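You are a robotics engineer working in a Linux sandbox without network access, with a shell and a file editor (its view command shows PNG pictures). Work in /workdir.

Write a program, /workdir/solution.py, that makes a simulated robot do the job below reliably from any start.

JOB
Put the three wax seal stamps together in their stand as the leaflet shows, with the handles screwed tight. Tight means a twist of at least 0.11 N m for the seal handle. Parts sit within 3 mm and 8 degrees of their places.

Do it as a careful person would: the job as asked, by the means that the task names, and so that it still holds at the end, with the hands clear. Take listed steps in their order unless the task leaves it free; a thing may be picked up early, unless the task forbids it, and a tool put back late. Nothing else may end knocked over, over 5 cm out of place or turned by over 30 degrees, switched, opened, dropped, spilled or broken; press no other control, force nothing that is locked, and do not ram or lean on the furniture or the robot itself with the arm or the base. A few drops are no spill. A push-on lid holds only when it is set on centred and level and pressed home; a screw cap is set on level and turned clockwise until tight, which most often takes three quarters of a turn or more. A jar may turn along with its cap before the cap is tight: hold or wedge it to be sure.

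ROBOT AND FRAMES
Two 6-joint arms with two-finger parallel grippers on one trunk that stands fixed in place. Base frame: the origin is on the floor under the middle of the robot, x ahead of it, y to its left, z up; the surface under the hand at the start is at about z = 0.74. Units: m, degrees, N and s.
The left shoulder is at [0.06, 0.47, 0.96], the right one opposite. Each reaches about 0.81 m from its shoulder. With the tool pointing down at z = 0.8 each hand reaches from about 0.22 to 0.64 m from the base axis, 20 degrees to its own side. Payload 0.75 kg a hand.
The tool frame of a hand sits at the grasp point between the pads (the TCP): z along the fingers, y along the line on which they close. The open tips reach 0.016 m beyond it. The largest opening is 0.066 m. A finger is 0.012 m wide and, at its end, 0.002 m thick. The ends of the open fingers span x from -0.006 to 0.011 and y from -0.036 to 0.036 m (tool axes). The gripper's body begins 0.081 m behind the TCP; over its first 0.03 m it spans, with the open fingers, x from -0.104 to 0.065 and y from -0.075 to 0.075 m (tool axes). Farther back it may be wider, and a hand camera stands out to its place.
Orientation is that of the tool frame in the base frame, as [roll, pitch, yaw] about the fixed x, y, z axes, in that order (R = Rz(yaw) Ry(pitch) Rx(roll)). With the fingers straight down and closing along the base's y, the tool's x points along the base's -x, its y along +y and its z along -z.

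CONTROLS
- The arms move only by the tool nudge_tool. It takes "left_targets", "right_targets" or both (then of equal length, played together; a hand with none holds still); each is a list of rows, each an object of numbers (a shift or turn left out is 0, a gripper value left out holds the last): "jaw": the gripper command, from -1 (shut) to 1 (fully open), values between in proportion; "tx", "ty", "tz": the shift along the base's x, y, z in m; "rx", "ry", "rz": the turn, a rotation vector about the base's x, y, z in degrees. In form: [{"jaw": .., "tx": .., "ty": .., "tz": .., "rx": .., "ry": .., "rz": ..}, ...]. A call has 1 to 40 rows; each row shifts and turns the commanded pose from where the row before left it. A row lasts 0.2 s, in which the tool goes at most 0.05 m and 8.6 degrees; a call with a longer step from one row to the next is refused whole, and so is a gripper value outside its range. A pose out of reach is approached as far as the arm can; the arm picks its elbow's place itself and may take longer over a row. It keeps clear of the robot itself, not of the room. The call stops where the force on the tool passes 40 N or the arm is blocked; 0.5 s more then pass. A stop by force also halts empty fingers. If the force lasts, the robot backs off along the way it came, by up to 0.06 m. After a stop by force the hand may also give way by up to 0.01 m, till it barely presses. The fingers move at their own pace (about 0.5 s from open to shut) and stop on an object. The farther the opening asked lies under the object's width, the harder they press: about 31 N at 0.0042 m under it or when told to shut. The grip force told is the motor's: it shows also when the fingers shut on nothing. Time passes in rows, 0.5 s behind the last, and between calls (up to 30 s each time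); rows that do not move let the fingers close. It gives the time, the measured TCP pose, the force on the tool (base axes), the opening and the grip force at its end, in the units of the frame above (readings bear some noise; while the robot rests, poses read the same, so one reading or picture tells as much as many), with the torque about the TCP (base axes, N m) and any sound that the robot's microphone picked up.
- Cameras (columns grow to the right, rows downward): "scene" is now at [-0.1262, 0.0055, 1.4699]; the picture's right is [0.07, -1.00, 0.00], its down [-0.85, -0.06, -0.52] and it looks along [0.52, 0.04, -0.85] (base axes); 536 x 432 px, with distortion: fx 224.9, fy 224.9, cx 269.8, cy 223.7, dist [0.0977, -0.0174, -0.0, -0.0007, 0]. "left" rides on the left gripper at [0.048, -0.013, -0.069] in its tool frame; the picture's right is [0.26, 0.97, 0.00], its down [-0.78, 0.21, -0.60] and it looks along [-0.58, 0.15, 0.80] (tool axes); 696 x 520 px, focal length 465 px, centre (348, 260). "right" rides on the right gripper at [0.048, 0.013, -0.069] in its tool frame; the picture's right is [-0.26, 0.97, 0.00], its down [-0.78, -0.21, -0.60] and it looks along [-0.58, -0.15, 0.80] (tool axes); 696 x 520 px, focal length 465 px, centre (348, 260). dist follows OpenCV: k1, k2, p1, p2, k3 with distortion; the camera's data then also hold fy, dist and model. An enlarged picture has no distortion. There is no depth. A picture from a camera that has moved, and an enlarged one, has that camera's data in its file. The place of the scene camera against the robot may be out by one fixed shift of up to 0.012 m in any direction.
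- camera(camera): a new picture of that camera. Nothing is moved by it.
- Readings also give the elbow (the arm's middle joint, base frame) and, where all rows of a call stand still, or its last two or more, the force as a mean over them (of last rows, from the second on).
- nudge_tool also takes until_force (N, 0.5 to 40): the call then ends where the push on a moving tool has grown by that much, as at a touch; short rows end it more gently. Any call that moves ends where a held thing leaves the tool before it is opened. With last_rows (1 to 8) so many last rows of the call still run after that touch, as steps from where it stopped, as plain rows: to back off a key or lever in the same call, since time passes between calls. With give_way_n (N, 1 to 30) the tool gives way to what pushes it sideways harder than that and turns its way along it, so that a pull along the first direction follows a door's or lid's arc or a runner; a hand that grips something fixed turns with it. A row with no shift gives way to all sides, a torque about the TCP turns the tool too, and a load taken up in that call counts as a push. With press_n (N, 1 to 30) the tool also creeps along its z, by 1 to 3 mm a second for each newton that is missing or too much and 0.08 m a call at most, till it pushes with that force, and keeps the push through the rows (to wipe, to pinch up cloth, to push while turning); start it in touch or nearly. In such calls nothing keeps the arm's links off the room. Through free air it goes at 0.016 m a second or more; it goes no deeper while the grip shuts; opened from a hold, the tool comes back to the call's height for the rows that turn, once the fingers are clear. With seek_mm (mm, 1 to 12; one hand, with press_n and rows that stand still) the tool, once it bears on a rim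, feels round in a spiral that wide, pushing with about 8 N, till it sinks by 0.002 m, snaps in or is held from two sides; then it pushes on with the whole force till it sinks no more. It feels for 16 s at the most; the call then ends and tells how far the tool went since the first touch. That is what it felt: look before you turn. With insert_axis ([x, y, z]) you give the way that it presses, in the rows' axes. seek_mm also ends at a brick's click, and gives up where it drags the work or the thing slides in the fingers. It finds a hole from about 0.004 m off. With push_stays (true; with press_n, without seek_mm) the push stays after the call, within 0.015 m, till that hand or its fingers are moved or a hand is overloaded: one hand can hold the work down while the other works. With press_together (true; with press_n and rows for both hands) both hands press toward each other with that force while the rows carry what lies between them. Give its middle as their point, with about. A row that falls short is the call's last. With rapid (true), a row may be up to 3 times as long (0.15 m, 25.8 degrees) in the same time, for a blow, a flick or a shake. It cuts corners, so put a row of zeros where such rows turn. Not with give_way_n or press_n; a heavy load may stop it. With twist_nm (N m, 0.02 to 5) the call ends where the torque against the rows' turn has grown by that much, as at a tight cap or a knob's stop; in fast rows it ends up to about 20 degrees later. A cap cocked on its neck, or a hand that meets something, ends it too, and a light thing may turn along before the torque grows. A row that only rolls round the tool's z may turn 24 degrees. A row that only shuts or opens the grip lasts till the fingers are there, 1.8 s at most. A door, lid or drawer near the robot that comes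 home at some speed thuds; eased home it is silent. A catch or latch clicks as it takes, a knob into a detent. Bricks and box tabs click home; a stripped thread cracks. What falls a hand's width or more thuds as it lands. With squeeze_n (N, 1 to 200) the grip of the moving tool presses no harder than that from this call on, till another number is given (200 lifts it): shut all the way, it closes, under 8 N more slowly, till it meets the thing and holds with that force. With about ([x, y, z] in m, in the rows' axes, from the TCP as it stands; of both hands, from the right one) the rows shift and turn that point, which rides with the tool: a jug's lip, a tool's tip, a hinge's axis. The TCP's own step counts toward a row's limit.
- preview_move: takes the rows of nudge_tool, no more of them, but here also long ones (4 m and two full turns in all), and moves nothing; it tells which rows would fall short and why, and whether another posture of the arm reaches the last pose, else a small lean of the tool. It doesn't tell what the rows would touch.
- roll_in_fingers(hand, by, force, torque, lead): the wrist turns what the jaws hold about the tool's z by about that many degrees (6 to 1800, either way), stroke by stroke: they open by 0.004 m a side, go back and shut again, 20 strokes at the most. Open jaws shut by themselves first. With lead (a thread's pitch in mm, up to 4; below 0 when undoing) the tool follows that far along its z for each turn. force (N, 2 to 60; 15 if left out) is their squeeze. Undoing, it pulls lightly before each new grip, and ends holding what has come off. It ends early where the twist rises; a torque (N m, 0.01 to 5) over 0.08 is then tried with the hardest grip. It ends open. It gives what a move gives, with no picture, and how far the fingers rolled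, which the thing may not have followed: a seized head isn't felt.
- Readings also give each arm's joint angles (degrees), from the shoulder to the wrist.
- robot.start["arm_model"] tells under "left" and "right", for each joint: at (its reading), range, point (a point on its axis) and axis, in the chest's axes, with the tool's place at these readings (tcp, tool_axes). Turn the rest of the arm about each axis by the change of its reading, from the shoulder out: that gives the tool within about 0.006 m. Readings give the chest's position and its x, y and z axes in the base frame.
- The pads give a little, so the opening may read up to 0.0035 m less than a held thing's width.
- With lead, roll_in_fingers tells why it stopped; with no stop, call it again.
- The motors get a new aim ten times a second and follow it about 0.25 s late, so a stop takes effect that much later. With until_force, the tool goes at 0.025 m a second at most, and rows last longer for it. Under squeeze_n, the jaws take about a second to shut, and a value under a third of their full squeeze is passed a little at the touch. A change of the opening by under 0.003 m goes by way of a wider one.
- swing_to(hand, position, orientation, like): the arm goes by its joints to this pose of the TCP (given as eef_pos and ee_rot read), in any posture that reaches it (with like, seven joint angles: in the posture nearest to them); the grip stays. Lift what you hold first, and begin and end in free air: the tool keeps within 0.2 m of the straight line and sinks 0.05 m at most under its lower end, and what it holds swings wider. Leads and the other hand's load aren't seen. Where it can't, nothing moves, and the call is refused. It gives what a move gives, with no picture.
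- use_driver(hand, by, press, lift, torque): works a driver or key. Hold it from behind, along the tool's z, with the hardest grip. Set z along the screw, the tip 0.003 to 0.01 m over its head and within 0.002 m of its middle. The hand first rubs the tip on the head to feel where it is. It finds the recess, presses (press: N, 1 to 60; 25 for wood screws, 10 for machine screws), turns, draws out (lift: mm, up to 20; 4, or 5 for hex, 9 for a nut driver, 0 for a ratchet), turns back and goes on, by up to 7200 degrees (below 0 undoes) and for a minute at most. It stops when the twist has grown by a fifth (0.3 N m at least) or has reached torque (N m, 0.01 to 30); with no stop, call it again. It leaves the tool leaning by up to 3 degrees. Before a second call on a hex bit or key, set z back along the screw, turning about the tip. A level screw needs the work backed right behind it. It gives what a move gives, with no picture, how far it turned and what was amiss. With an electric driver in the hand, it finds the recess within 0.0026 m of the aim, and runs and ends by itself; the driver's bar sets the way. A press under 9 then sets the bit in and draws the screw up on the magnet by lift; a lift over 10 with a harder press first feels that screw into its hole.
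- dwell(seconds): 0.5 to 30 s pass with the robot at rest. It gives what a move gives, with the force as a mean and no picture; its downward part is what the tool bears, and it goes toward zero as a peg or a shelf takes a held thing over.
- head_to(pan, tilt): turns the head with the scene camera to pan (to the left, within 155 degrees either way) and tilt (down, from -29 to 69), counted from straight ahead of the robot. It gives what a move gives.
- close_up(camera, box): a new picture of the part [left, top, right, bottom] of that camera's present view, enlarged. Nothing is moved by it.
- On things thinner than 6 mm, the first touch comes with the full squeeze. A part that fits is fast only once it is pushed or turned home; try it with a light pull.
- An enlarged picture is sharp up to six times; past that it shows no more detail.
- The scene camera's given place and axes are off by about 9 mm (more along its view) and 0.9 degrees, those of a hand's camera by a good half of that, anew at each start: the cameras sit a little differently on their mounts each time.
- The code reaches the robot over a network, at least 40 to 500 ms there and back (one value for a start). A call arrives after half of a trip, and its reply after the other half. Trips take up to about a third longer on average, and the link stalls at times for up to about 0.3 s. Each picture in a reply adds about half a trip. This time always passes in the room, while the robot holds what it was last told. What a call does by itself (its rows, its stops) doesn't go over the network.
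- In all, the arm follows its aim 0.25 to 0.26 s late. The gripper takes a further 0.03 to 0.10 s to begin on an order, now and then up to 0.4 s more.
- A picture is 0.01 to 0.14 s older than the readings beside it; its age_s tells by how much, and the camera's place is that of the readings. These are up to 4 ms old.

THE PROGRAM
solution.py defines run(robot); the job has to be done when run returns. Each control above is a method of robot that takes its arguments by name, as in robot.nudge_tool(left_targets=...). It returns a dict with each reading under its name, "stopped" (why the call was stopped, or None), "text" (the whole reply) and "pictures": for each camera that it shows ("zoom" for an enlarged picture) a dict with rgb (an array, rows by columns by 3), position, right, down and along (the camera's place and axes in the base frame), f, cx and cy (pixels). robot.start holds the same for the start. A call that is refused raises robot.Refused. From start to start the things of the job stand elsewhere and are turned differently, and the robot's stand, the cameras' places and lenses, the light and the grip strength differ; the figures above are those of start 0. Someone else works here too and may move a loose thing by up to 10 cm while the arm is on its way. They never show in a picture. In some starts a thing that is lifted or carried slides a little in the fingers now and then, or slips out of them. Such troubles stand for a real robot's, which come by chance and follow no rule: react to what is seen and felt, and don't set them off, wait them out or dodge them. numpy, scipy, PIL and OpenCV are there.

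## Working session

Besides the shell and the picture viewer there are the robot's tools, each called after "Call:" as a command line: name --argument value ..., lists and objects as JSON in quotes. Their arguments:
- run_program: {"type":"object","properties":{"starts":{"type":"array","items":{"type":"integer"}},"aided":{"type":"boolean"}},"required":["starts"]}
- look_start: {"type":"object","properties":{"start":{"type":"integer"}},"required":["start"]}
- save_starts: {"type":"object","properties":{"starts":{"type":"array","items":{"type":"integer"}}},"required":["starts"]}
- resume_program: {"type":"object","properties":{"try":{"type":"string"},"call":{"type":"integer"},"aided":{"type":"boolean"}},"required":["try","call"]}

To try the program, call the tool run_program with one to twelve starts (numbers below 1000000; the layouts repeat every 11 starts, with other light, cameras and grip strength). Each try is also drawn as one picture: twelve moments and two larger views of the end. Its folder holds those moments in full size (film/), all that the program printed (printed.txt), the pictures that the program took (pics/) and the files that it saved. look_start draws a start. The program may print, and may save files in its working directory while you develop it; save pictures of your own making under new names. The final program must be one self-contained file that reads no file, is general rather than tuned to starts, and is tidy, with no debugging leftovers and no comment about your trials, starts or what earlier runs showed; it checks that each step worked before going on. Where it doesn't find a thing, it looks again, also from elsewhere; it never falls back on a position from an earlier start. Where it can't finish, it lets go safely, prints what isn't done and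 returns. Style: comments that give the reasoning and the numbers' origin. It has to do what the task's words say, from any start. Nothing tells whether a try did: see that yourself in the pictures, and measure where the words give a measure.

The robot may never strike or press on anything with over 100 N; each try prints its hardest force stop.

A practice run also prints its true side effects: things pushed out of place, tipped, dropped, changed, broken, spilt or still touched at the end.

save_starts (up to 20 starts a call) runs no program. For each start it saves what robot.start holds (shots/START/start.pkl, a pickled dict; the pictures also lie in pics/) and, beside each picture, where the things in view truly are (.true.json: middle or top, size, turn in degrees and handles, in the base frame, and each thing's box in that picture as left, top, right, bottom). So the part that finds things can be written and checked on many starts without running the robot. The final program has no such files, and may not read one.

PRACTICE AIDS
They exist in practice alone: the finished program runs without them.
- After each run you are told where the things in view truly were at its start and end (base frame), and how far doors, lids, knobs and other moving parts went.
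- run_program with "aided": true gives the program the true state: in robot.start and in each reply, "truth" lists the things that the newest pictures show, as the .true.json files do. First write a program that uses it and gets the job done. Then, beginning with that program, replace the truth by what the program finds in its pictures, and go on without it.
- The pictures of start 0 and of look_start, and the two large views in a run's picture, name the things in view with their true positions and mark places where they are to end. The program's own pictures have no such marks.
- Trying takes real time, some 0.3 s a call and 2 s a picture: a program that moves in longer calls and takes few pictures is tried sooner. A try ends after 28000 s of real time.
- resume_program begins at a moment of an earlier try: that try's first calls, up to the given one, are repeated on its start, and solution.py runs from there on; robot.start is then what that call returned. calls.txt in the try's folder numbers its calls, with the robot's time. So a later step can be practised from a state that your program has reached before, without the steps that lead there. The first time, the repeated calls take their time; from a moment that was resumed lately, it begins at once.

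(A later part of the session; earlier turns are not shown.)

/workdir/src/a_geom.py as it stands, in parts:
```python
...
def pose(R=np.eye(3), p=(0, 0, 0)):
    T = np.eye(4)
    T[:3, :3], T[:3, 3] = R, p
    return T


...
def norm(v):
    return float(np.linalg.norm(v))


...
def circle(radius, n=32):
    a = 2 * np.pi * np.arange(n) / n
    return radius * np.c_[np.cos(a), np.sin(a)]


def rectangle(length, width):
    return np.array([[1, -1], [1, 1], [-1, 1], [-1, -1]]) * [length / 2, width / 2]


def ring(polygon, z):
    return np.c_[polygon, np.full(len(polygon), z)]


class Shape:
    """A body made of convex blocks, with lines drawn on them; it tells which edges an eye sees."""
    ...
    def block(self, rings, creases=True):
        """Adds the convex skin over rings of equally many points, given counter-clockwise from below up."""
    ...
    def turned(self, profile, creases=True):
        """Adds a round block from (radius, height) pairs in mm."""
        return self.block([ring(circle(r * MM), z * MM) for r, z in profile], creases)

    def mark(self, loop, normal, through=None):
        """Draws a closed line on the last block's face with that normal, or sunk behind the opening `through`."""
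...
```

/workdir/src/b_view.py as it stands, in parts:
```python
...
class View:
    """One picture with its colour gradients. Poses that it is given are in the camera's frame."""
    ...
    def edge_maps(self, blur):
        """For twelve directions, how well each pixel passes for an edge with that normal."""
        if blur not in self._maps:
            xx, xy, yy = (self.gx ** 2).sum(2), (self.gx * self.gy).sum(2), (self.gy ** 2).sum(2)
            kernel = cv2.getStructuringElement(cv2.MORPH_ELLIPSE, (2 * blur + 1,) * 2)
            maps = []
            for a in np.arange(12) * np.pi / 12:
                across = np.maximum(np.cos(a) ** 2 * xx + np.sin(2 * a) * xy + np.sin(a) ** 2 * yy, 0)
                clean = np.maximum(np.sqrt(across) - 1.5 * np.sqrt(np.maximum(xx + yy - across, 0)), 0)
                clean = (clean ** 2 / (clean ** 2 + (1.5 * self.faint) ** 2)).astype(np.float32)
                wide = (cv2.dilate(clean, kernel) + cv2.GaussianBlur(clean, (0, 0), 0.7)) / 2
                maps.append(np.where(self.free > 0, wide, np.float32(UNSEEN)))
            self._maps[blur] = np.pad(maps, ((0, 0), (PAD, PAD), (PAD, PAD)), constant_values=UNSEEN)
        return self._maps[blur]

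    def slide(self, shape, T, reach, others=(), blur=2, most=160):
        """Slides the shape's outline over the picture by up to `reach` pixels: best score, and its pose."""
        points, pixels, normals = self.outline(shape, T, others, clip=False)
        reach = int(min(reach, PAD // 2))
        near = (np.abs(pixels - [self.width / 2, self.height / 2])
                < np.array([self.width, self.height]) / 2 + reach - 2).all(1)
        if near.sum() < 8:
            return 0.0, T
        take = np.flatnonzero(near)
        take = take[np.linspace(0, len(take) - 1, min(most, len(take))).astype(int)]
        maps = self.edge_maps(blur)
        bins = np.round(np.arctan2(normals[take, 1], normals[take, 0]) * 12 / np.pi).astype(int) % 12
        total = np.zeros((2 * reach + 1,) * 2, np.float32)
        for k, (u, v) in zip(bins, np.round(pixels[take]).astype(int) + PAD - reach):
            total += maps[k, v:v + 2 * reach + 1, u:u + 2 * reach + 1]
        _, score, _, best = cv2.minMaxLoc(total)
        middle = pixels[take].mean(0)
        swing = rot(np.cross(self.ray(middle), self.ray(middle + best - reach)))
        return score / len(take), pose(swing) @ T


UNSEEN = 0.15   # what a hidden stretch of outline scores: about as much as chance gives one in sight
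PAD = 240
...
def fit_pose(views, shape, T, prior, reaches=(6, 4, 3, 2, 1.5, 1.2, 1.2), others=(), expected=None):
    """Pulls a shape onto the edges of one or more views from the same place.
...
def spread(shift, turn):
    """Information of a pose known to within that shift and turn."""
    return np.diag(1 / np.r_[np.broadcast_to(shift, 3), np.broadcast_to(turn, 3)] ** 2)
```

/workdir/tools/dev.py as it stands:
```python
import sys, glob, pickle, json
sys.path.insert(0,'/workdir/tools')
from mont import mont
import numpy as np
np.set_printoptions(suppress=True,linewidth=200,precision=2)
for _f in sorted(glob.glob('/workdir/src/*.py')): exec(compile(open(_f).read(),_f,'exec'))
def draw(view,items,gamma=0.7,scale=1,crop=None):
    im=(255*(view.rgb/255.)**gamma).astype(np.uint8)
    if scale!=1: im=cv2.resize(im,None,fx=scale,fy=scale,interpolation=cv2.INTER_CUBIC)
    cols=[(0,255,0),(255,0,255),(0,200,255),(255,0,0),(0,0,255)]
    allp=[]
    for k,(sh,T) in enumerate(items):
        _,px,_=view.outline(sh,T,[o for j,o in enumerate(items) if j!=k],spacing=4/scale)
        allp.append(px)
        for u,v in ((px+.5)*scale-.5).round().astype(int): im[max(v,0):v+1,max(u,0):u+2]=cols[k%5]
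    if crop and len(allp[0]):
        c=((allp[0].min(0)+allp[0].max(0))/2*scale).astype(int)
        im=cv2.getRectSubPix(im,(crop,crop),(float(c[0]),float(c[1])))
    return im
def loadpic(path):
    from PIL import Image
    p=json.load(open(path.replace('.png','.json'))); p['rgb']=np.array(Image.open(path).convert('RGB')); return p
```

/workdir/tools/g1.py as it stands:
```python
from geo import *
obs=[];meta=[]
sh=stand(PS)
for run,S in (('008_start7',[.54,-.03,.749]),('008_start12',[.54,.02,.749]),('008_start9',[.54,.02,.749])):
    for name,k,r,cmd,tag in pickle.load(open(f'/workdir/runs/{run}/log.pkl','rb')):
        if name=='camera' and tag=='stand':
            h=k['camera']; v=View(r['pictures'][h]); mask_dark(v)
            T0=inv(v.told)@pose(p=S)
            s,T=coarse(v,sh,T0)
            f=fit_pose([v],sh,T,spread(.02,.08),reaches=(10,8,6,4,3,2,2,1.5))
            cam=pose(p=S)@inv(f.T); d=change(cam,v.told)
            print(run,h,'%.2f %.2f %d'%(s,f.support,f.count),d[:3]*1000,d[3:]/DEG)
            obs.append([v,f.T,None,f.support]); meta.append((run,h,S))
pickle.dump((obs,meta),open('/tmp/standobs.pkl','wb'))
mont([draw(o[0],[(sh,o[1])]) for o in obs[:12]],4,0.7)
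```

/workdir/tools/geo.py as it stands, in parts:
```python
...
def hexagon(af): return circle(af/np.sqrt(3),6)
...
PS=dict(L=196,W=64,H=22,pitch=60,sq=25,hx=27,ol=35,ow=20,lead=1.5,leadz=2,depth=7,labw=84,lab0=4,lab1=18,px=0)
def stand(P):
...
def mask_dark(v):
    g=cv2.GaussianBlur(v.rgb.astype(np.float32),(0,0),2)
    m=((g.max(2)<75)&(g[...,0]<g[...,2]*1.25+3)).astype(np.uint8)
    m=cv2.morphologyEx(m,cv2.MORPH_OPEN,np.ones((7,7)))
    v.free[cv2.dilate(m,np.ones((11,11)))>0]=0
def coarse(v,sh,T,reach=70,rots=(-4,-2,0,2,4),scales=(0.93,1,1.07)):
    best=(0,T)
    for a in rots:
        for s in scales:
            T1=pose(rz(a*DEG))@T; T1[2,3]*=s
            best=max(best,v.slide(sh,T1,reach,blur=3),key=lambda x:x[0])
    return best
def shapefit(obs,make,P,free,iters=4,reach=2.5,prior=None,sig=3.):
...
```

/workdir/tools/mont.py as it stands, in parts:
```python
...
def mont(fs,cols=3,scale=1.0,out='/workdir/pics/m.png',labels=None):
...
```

View /workdir/pics/m.png

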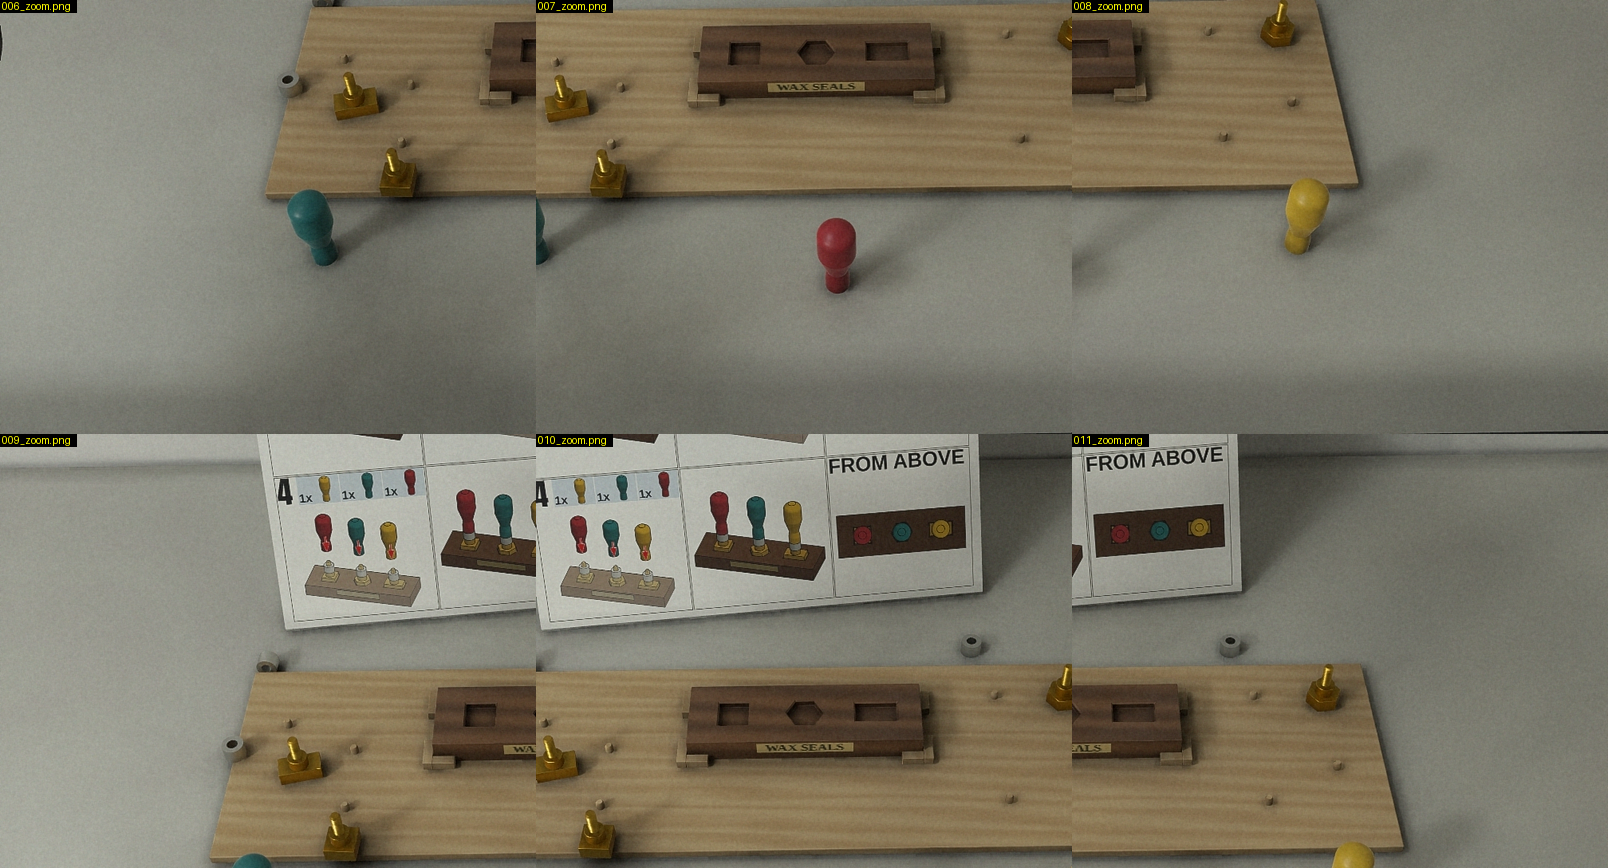

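```bash
cd /workdir; python3 - <<'E'
s=open('src/b_view.py').read()
s=s.replace("maps.append(np.where(self.free > 0, wide, np.float32(UNSEEN)))","maps.append(np.where(self.free > 0, 255 * wide, UNSEEN).astype(np.uint8))")
s=s.replace("return score / len(take), pose","return score / 255 / len(take), pose")
s=s.replace("UNSEEN = 0.15   # what a hidden stretch of outline scores","UNSEEN = 40   # of 255, what a hidden stretch of outline scores")
open('src/b_view.py','w').write(s)
s=open('tools/g1.py').read()
s=s.replace("obs.append(","v._maps={}; obs.append(").replace("pickle.dump((obs,meta),open('/tmp/standobs.pkl','wb'))","pickle.dump(([o[1:] for o in obs],meta),open('/tmp/standobs.pkl','wb'))")
s=s.replace("obs[:12]],4,0.7","obs[:18:3]],3,0.9")
open('tools/g1.py','w').write(s)
E
cd tools; time python3 g1.py | head -24
```

```text
008_start7 left 0.44 0.54 354 [-0.25 11.81  5.29] [-0.47  2.12 -0.01]
008_start7 left 0.51 0.50 610 [-1.81  6.87  1.42] [-0.12  0.88  1.  ]
008_start7 left 0.58 0.49 771 [1.64 7.23 2.92] [-0.76  1.45  0.91]
008_start7 left 0.56 0.46 857 [2.54 7.92 5.46] [-0.    2.43  1.65]
008_start7 left 0.36 0.43 601 [3.18 8.93 2.29] [0.35 2.13 1.95]
008_start7 left 0.50 0.48 907 [2.81 6.58 2.15] [-1.11  1.39  0.86]
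008_start7 left 0.43 0.46 887 [ 2.3   9.18 -0.28] [-0.49  1.05  1.39]
008_start7 left 0.34 0.46 547 [1.48 7.19 4.29] [-0.17  1.73  1.5 ]
008_start7 left 0.45 0.42 1019 [4.45 9.04 2.88] [-0.03  2.33  1.9 ]
008_start7 left 0.49 0.49 599 [6.62 7.06 5.24] [-1.74  2.38  0.64]
008_start7 left 0.39 0.46 541 [ 2.93 11.61 -1.15] [0.03 0.71 2.65]
008_start7 right 0.48 0.59 375 [-3.6   3.7  -1.28] [-2.83 -2.47  0.47]
008_start7 right 0.58 0.59 525 [-10.89   8.72  -7.82] [-4.02 -4.62 -0.17]
008_start7 right 0.77 0.62 765 [-6.26  1.47 -0.29] [-3.37 -3.35  0.74]
008_start7 right 0.67 0.56 792 [-7.24  3.21 -3.72] [-2.6  -3.13  1.18]
008_start7 right 0.55 0.54 797 [-6.07  6.65 -2.68] [-2.21 -2.69  1.47]
008_start7 right 0.73 0.62 894 [-8.31  0.34 -3.49] [-3.08 -3.22  0.83]
008_start7 right 0.62 0.54 903 [-10.57   1.21  -1.29] [-2.54 -2.39  1.09]
008_start7 right 0.53 0.59 642 [-6.73  1.81 -3.95] [-2.72 -3.37  1.14]
008_start7 right 0.56 0.51 838 [-9.45  2.45 -0.1 ] [-2.18 -1.62  1.41]
008_start7 right 0.72 0.66 757 [-9.69 -1.09 -5.14] [-3.31 -1.9   0.93]
008_start7 right 0.47 0.53 650 [-9.48  7.23 -4.88] [-1.53 -2.91  2.46]
008_start12 left 0.40 0.44 399 [2.69 0.3  5.51] [4.11 0.66 2.09]
008_start12 left 0.50 0.47 521 [-2.91  4.5  -4.17] [ 3.45 -1.72  1.51]
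real	0m10.851s
user	0m10.008s
sys	0m0.930s
```

View /workdir/pics/m.png

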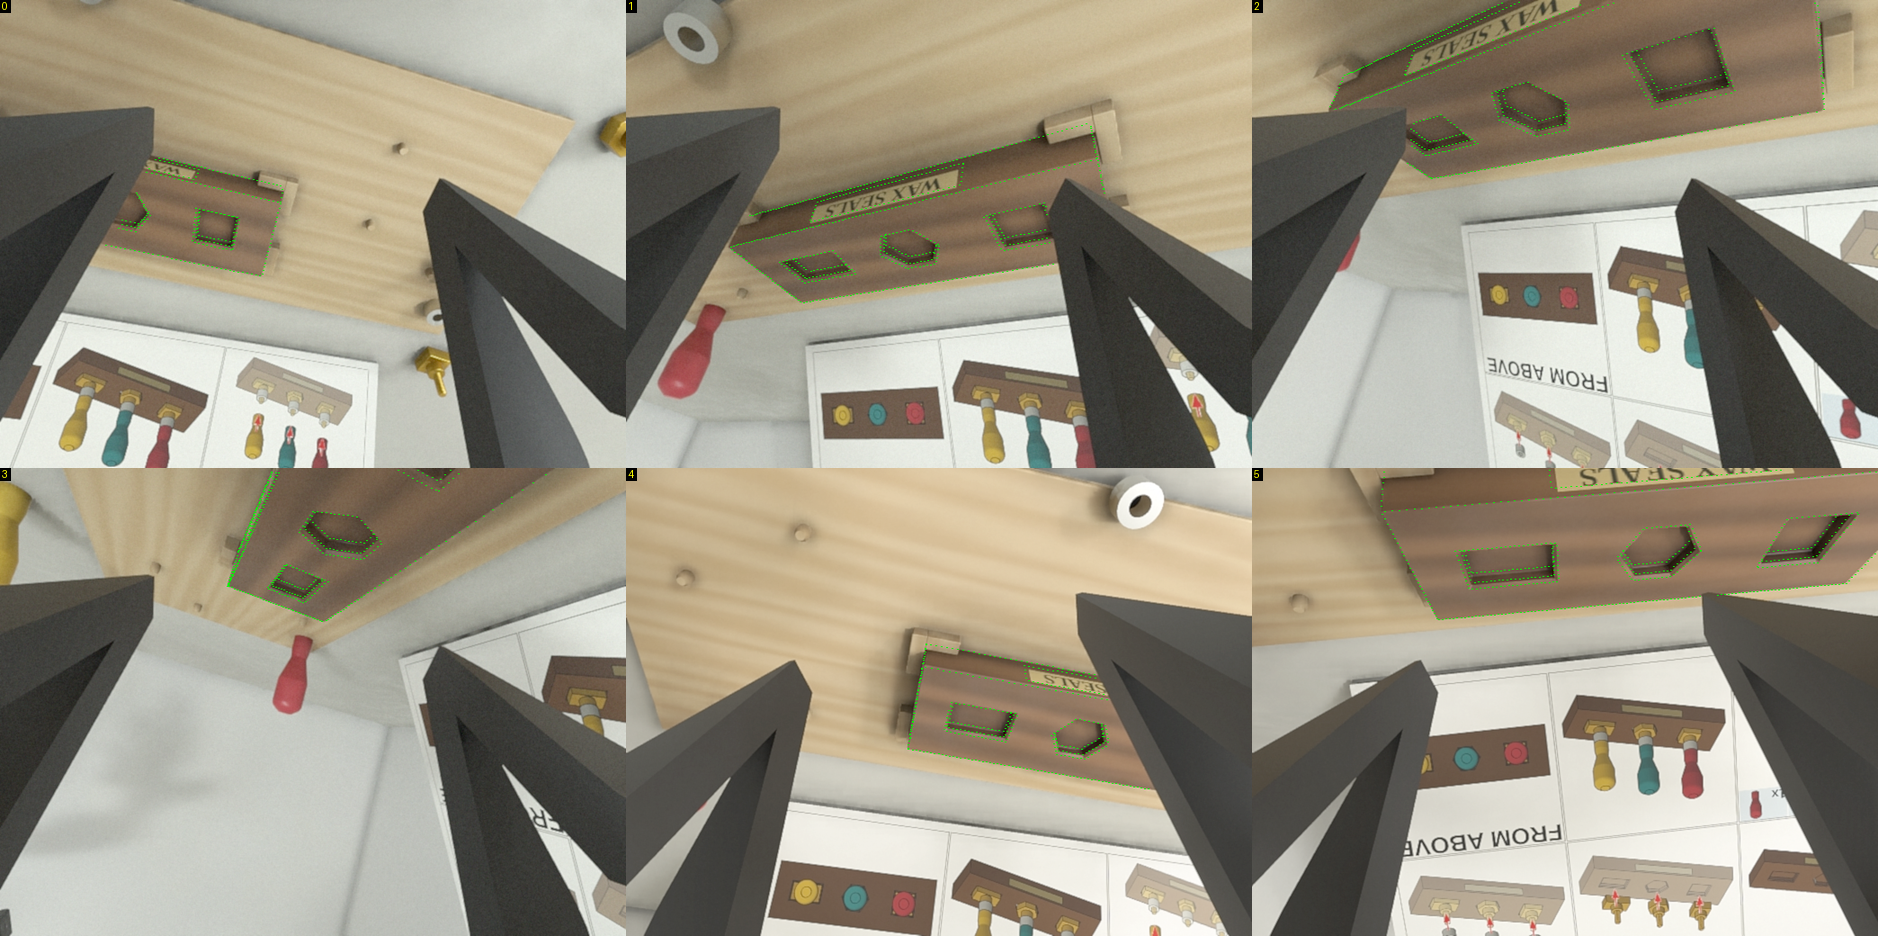

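```bash
cd /workdir/tools; cat > g2.py <<'E'
from geo import *
O,meta=pickle.load(open('/tmp/standobs.pkl','rb'))
obs=[];i=0
for run in ('008_start7','008_start12','008_start9'):
    for name,k,r,cmd,tag in pickle.load(open(f'/workdir/runs/{run}/log.pkl','rb')):
        if name=='camera' and tag=='stand':
            v=View(r['pictures'][k['camera']]); mask_dark(v)
            if i%2==0: obs.append([v,O[i][0],None])
            i+=1
P=dict(PS); P.update(lab0=6,lab1=19,labw=80)
free=[k for k in P if k not in('L',)]
for reach in (5,3,2,1.5): P=shapefit(obs,lambda P,k:stand(P),P,free,3,reach)
pickle.dump(P,open('/tmp/PS.pkl','wb'))
sh=stand(P)
mont([draw(o[0],[(sh,o[1])],scale=2)[:620] for o in (obs[3],obs[8])],1,1)
E
time python3 g2.py
```

```text
{'W': (64.72, 0.07), 'H': (20.4, 0.05), 'pitch': (60.05, 0.03), 'sq': (26.16, 0.08), 'hx': (27.76, 0.08), 'ol': (36.19, 0.11), 'ow': (21.3, 0.09), 'lead': (-0.61, 0.04), 'leadz': (0.68, 0.04), 'depth': (4.65, 0.05), 'labw': (80.04, 0.14), 'lab0': (7.46, 0.05), 'lab1': (18.96, 0.06), 'px': (-0.5, 0.03)}
{'W': (64.55, 0.08), 'H': (20.88, 0.05), 'pitch': (60.03, 0.03), 'sq': (26.54, 0.1), 'hx': (28.24, 0.11), 'ol': (36.56, 0.13), 'ow': (21.76, 0.11), 'lead': (-0.84, 0.05), 'leadz': (0.78, 0.05), 'depth': (4.96, 0.05), 'labw': (80.17, 0.14), 'lab0': (7.52, 0.05), 'lab1': (18.93, 0.06), 'px': (-0.72, 0.03)}
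{'W': (64.45, 0.08), 'H': (20.99, 0.05), 'pitch': (60.01, 0.03), 'sq': (26.12, 0.11), 'hx': (27.82, 0.11), 'ol': (36.02, 0.14), 'ow': (21.35, 0.12), 'lead': (-0.65, 0.05), 'leadz': (0.65, 0.05), 'depth': (4.83, 0.05), 'labw': (80.19, 0.14), 'lab0': (7.55, 0.05), 'lab1': (18.97, 0.06), 'px': (-0.75, 0.03)}
{'W': (64.42, 0.08), 'H': (21.02, 0.05), 'pitch': (59.95, 0.03), 'sq': (26.03, 0.11), 'hx': (27.69, 0.12), 'ol': (35.77, 0.15), 'ow': (21.25, 0.12), 'lead': (-0.61, 0.06), 'leadz': (0.61, 0.05), 'depth': (4.78, 0.06), 'labw': (80.15, 0.15), 'lab0': (7.56, 0.05), 'lab1': (18.98, 0.06), 'px': (-0.76, 0.03)}
real	0m9.472s
user	0m9.196s
sys	0m0.480s
```

View /workdir/pics/m.png

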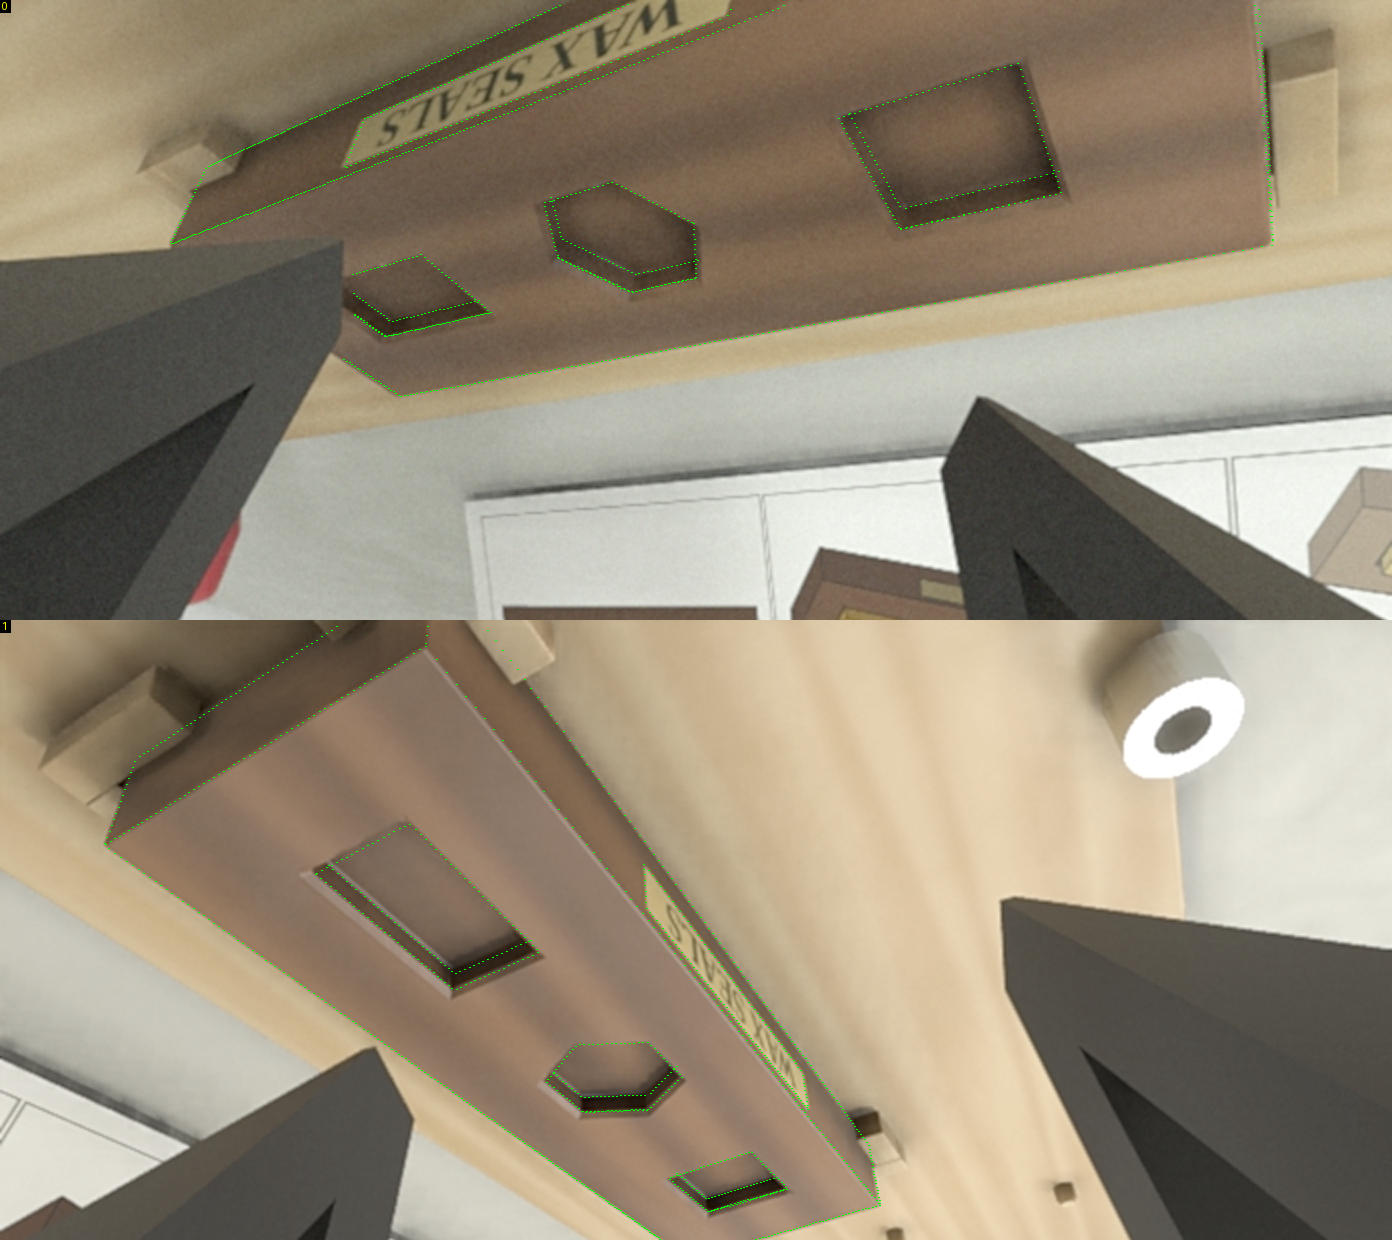

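```bash
cd /workdir/tools; cat >> geo.py <<'E'
PD=dict(sq=24,hx=26,ol=34,ow=19,h=12,br=8.5,bh=18,sr=3.5,top=42,cr=2.5,ch=1.5)
def die(P,kind):
    poly={'square':rectangle(P['sq'],P['sq']),'hexagonal':hexagon(P['hx']),'oblong':rectangle(P['ol'],P['ow'])}[kind]*MM
    s=Shape().block([ring(poly,z*MM) for z in (0,P['h'])])
    s.turned([(P['br'],P['h']),(P['br'],P['bh'])])
    s.turned([(P['sr'],P['bh']),(P['sr'],P['top']-P['ch']),(P['cr'],P['top'])])
    return s
PC=dict(r=9,h=13,hole=4.3)
def collar(P,kind=None):
    s=Shape().turned([(P['r'],0),(P['r'],P['h'])])
    s.mark(ring(circle(P['hole']*MM),P['h']*MM),UP).mark(ring(circle(P['hole']*MM),0),-UP)
    return s
PH=dict(r0=8.5,r1=8.5,z1=14,r2=8,z2=20,r3=12.5,z3=40,r4=13.7,z4=58,r5=12.8,r6=10,r7=5)
def handle(P,kind=None):
    s=Shape().turned([(P['r0'],0),(P['r1'],P['z1']),(P['r2'],P['z2'])])
    s.turned([(P['r2'],P['z2']),(P['r3'],P['z3']),(P['r4'],P['z4']),(P['r5'],65),(P['r6'],69.5),(P['r7'],72)],creases=False)
    return s
def partobs(word,runs=('008_start7','008_start12','008_start9')):
    for run in runs:
        L=pickle.load(open(f'/workdir/runs/{run}/log.pkl','rb'))
        for i,(name,k,r,cmd,tag) in enumerate(L):
            if name=='close_up' and word in tag:
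                X=np.array(eval(tag[tag.index('['):]))
                t=[t for t in L[i-1][2]['truth'] if norm(np.array(t['centre'])-X)<.004]
                if t: yield run,r['pictures']['zoom'],t[0]
E
cat > g3.py <<'E'
from geo import *
def load(word,make,P):
    obs=[]
    for run,pic,t in partobs(word):
        if t['tilt']: continue
        v=View(pic); mask_dark(v); key=t['name'].split()[0]; sh=make(P,key)
        T0=inv(v.told)@pose(rz(t['yaw']*DEG),np.r_[t['centre'][:2],t['foot_top_z'][0]])
        s,T=coarse(v,sh,T0,120,(-3,0,3),(.94,.97,1,1.03,1.06)); v._maps={}
        f=fit_pose([v],sh,T,spread(.02,.06),reaches=(10,8,6,4,3,2))
        obs.append([v,f.T,key]); print('%.2f/%.2f'%(s,f.support),end=' ')
    print(); return obs
ims=[]
for word,make,P,fixed in (('die',die,PD,('sq',)),('collar',collar,PC,('r',)),('handle',handle,PH,())):
    obs=load(word,make,P)
    for reach in (8,4,2): P=shapefit(obs,make,P,[k for k in P if k not in fixed],3,reach)
    ims+=[draw(o[0],[(make(P,o[2]),o[1])],crop=480) for o in obs[1:8:2]][:4]
mont(ims,4,1)
E
time python3 g3.py
```

```text
0.76/0.57 0.41/0.43 0.70/0.49 0.47/0.33 0.81/0.60 0.46/0.38 0.75/0.61 0.60/0.47 0.76/0.62 0.63/0.47 0.76/0.56 0.67/0.44 
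{'hx': (25.33, 0.11), 'ol': (34.0, 0.11), 'ow': (18.87, 0.07), 'h': (11.59, 0.07), 'br': (8.1, 0.02), 'bh': (20.47, 0.1), 'sr': (3.96, 0.02), 'top': (41.95, 0.16), 'cr': (3.15, 0.03), 'ch': (1.75, 0.16)}
{'hx': (25.55, 0.11), 'ol': (34.12, 0.11), 'ow': (19.05, 0.07), 'h': (11.59, 0.07), 'br': (8.08, 0.02), 'bh': (20.73, 0.1), 'sr': (3.97, 0.02), 'top': (41.86, 0.16), 'cr': (3.07, 0.03), 'ch': (1.66, 0.14)}
{'hx': (25.51, 0.12), 'ol': (34.11, 0.12), 'ow': (19.05, 0.07), 'h': (11.6, 0.08), 'br': (8.07, 0.02), 'bh': (20.71, 0.11), 'sr': (3.99, 0.02), 'top': (41.77, 0.16), 'cr': (3.07, 0.03), 'ch': (1.61, 0.14)}
0.44/0.46 0.31/0.51 0.73/0.68 0.76/0.70 0.78/0.63 0.78/0.60 0.75/0.59 0.69/0.64 
{'h': (13.33, 0.15), 'hole': (4.48, 0.03)}
{'h': (13.18, 0.15), 'hole': (4.48, 0.03)}
{'h': (13.03, 0.15), 'hole': (4.48, 0.03)}
0.65/0.67 0.51/0.51 0.79/0.65 0.65/0.39 0.86/0.64 0.46/0.50 0.93/0.65 0.78/0.48 0.90/0.65 0.54/0.50 0.85/0.67 0.72/0.45 
{'r0': (8.71, 0.11), 'r1': (8.68, 0.12), 'z1': (11.02, 0.83), 'r2': (7.26, 0.11), 'z2': (20.31, 0.32), 'r3': (13.61, 0.22), 'z3': (42.18, 0.36), 'r4': (13.57, 0.26), 'z4': (61.01, 1.65), 'r5': (13.29, 0.25), 'r6': (8.84, 0.26), 'r7': (5.29, 0.3)}
{'r0': (8.71, 0.11), 'r1': (8.73, 0.12), 'z1': (10.69, 0.82), 'r2': (7.24, 0.11), 'z2': (20.01, 0.33), 'r3': (13.7, 0.22), 'z3': (41.83, 0.38), 'r4': (13.63, 0.27), 'z4': (62.86, 0.64), 'r5': (13.21, 0.24), 'r6': (8.54, 0.26), 'r7': (4.87, 0.31)}
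{'r0': (8.72, 0.11), 'r1': (8.76, 0.12), 'z1': (10.52, 0.84), 'r2': (7.31, 0.11), 'z2': (19.88, 0.33), 'r3': (13.78, 0.22), 'z3': (41.62, 0.39), 'r4': (13.73, 0.27), 'z4': (62.74, 0.44), 'r5': (13.19, 0.24), 'r6': (8.37, 0.28), 'r7': (4.6, 0.34)}
real	0m10.229s
user	0m10.016s
sys	0m0.412s
```

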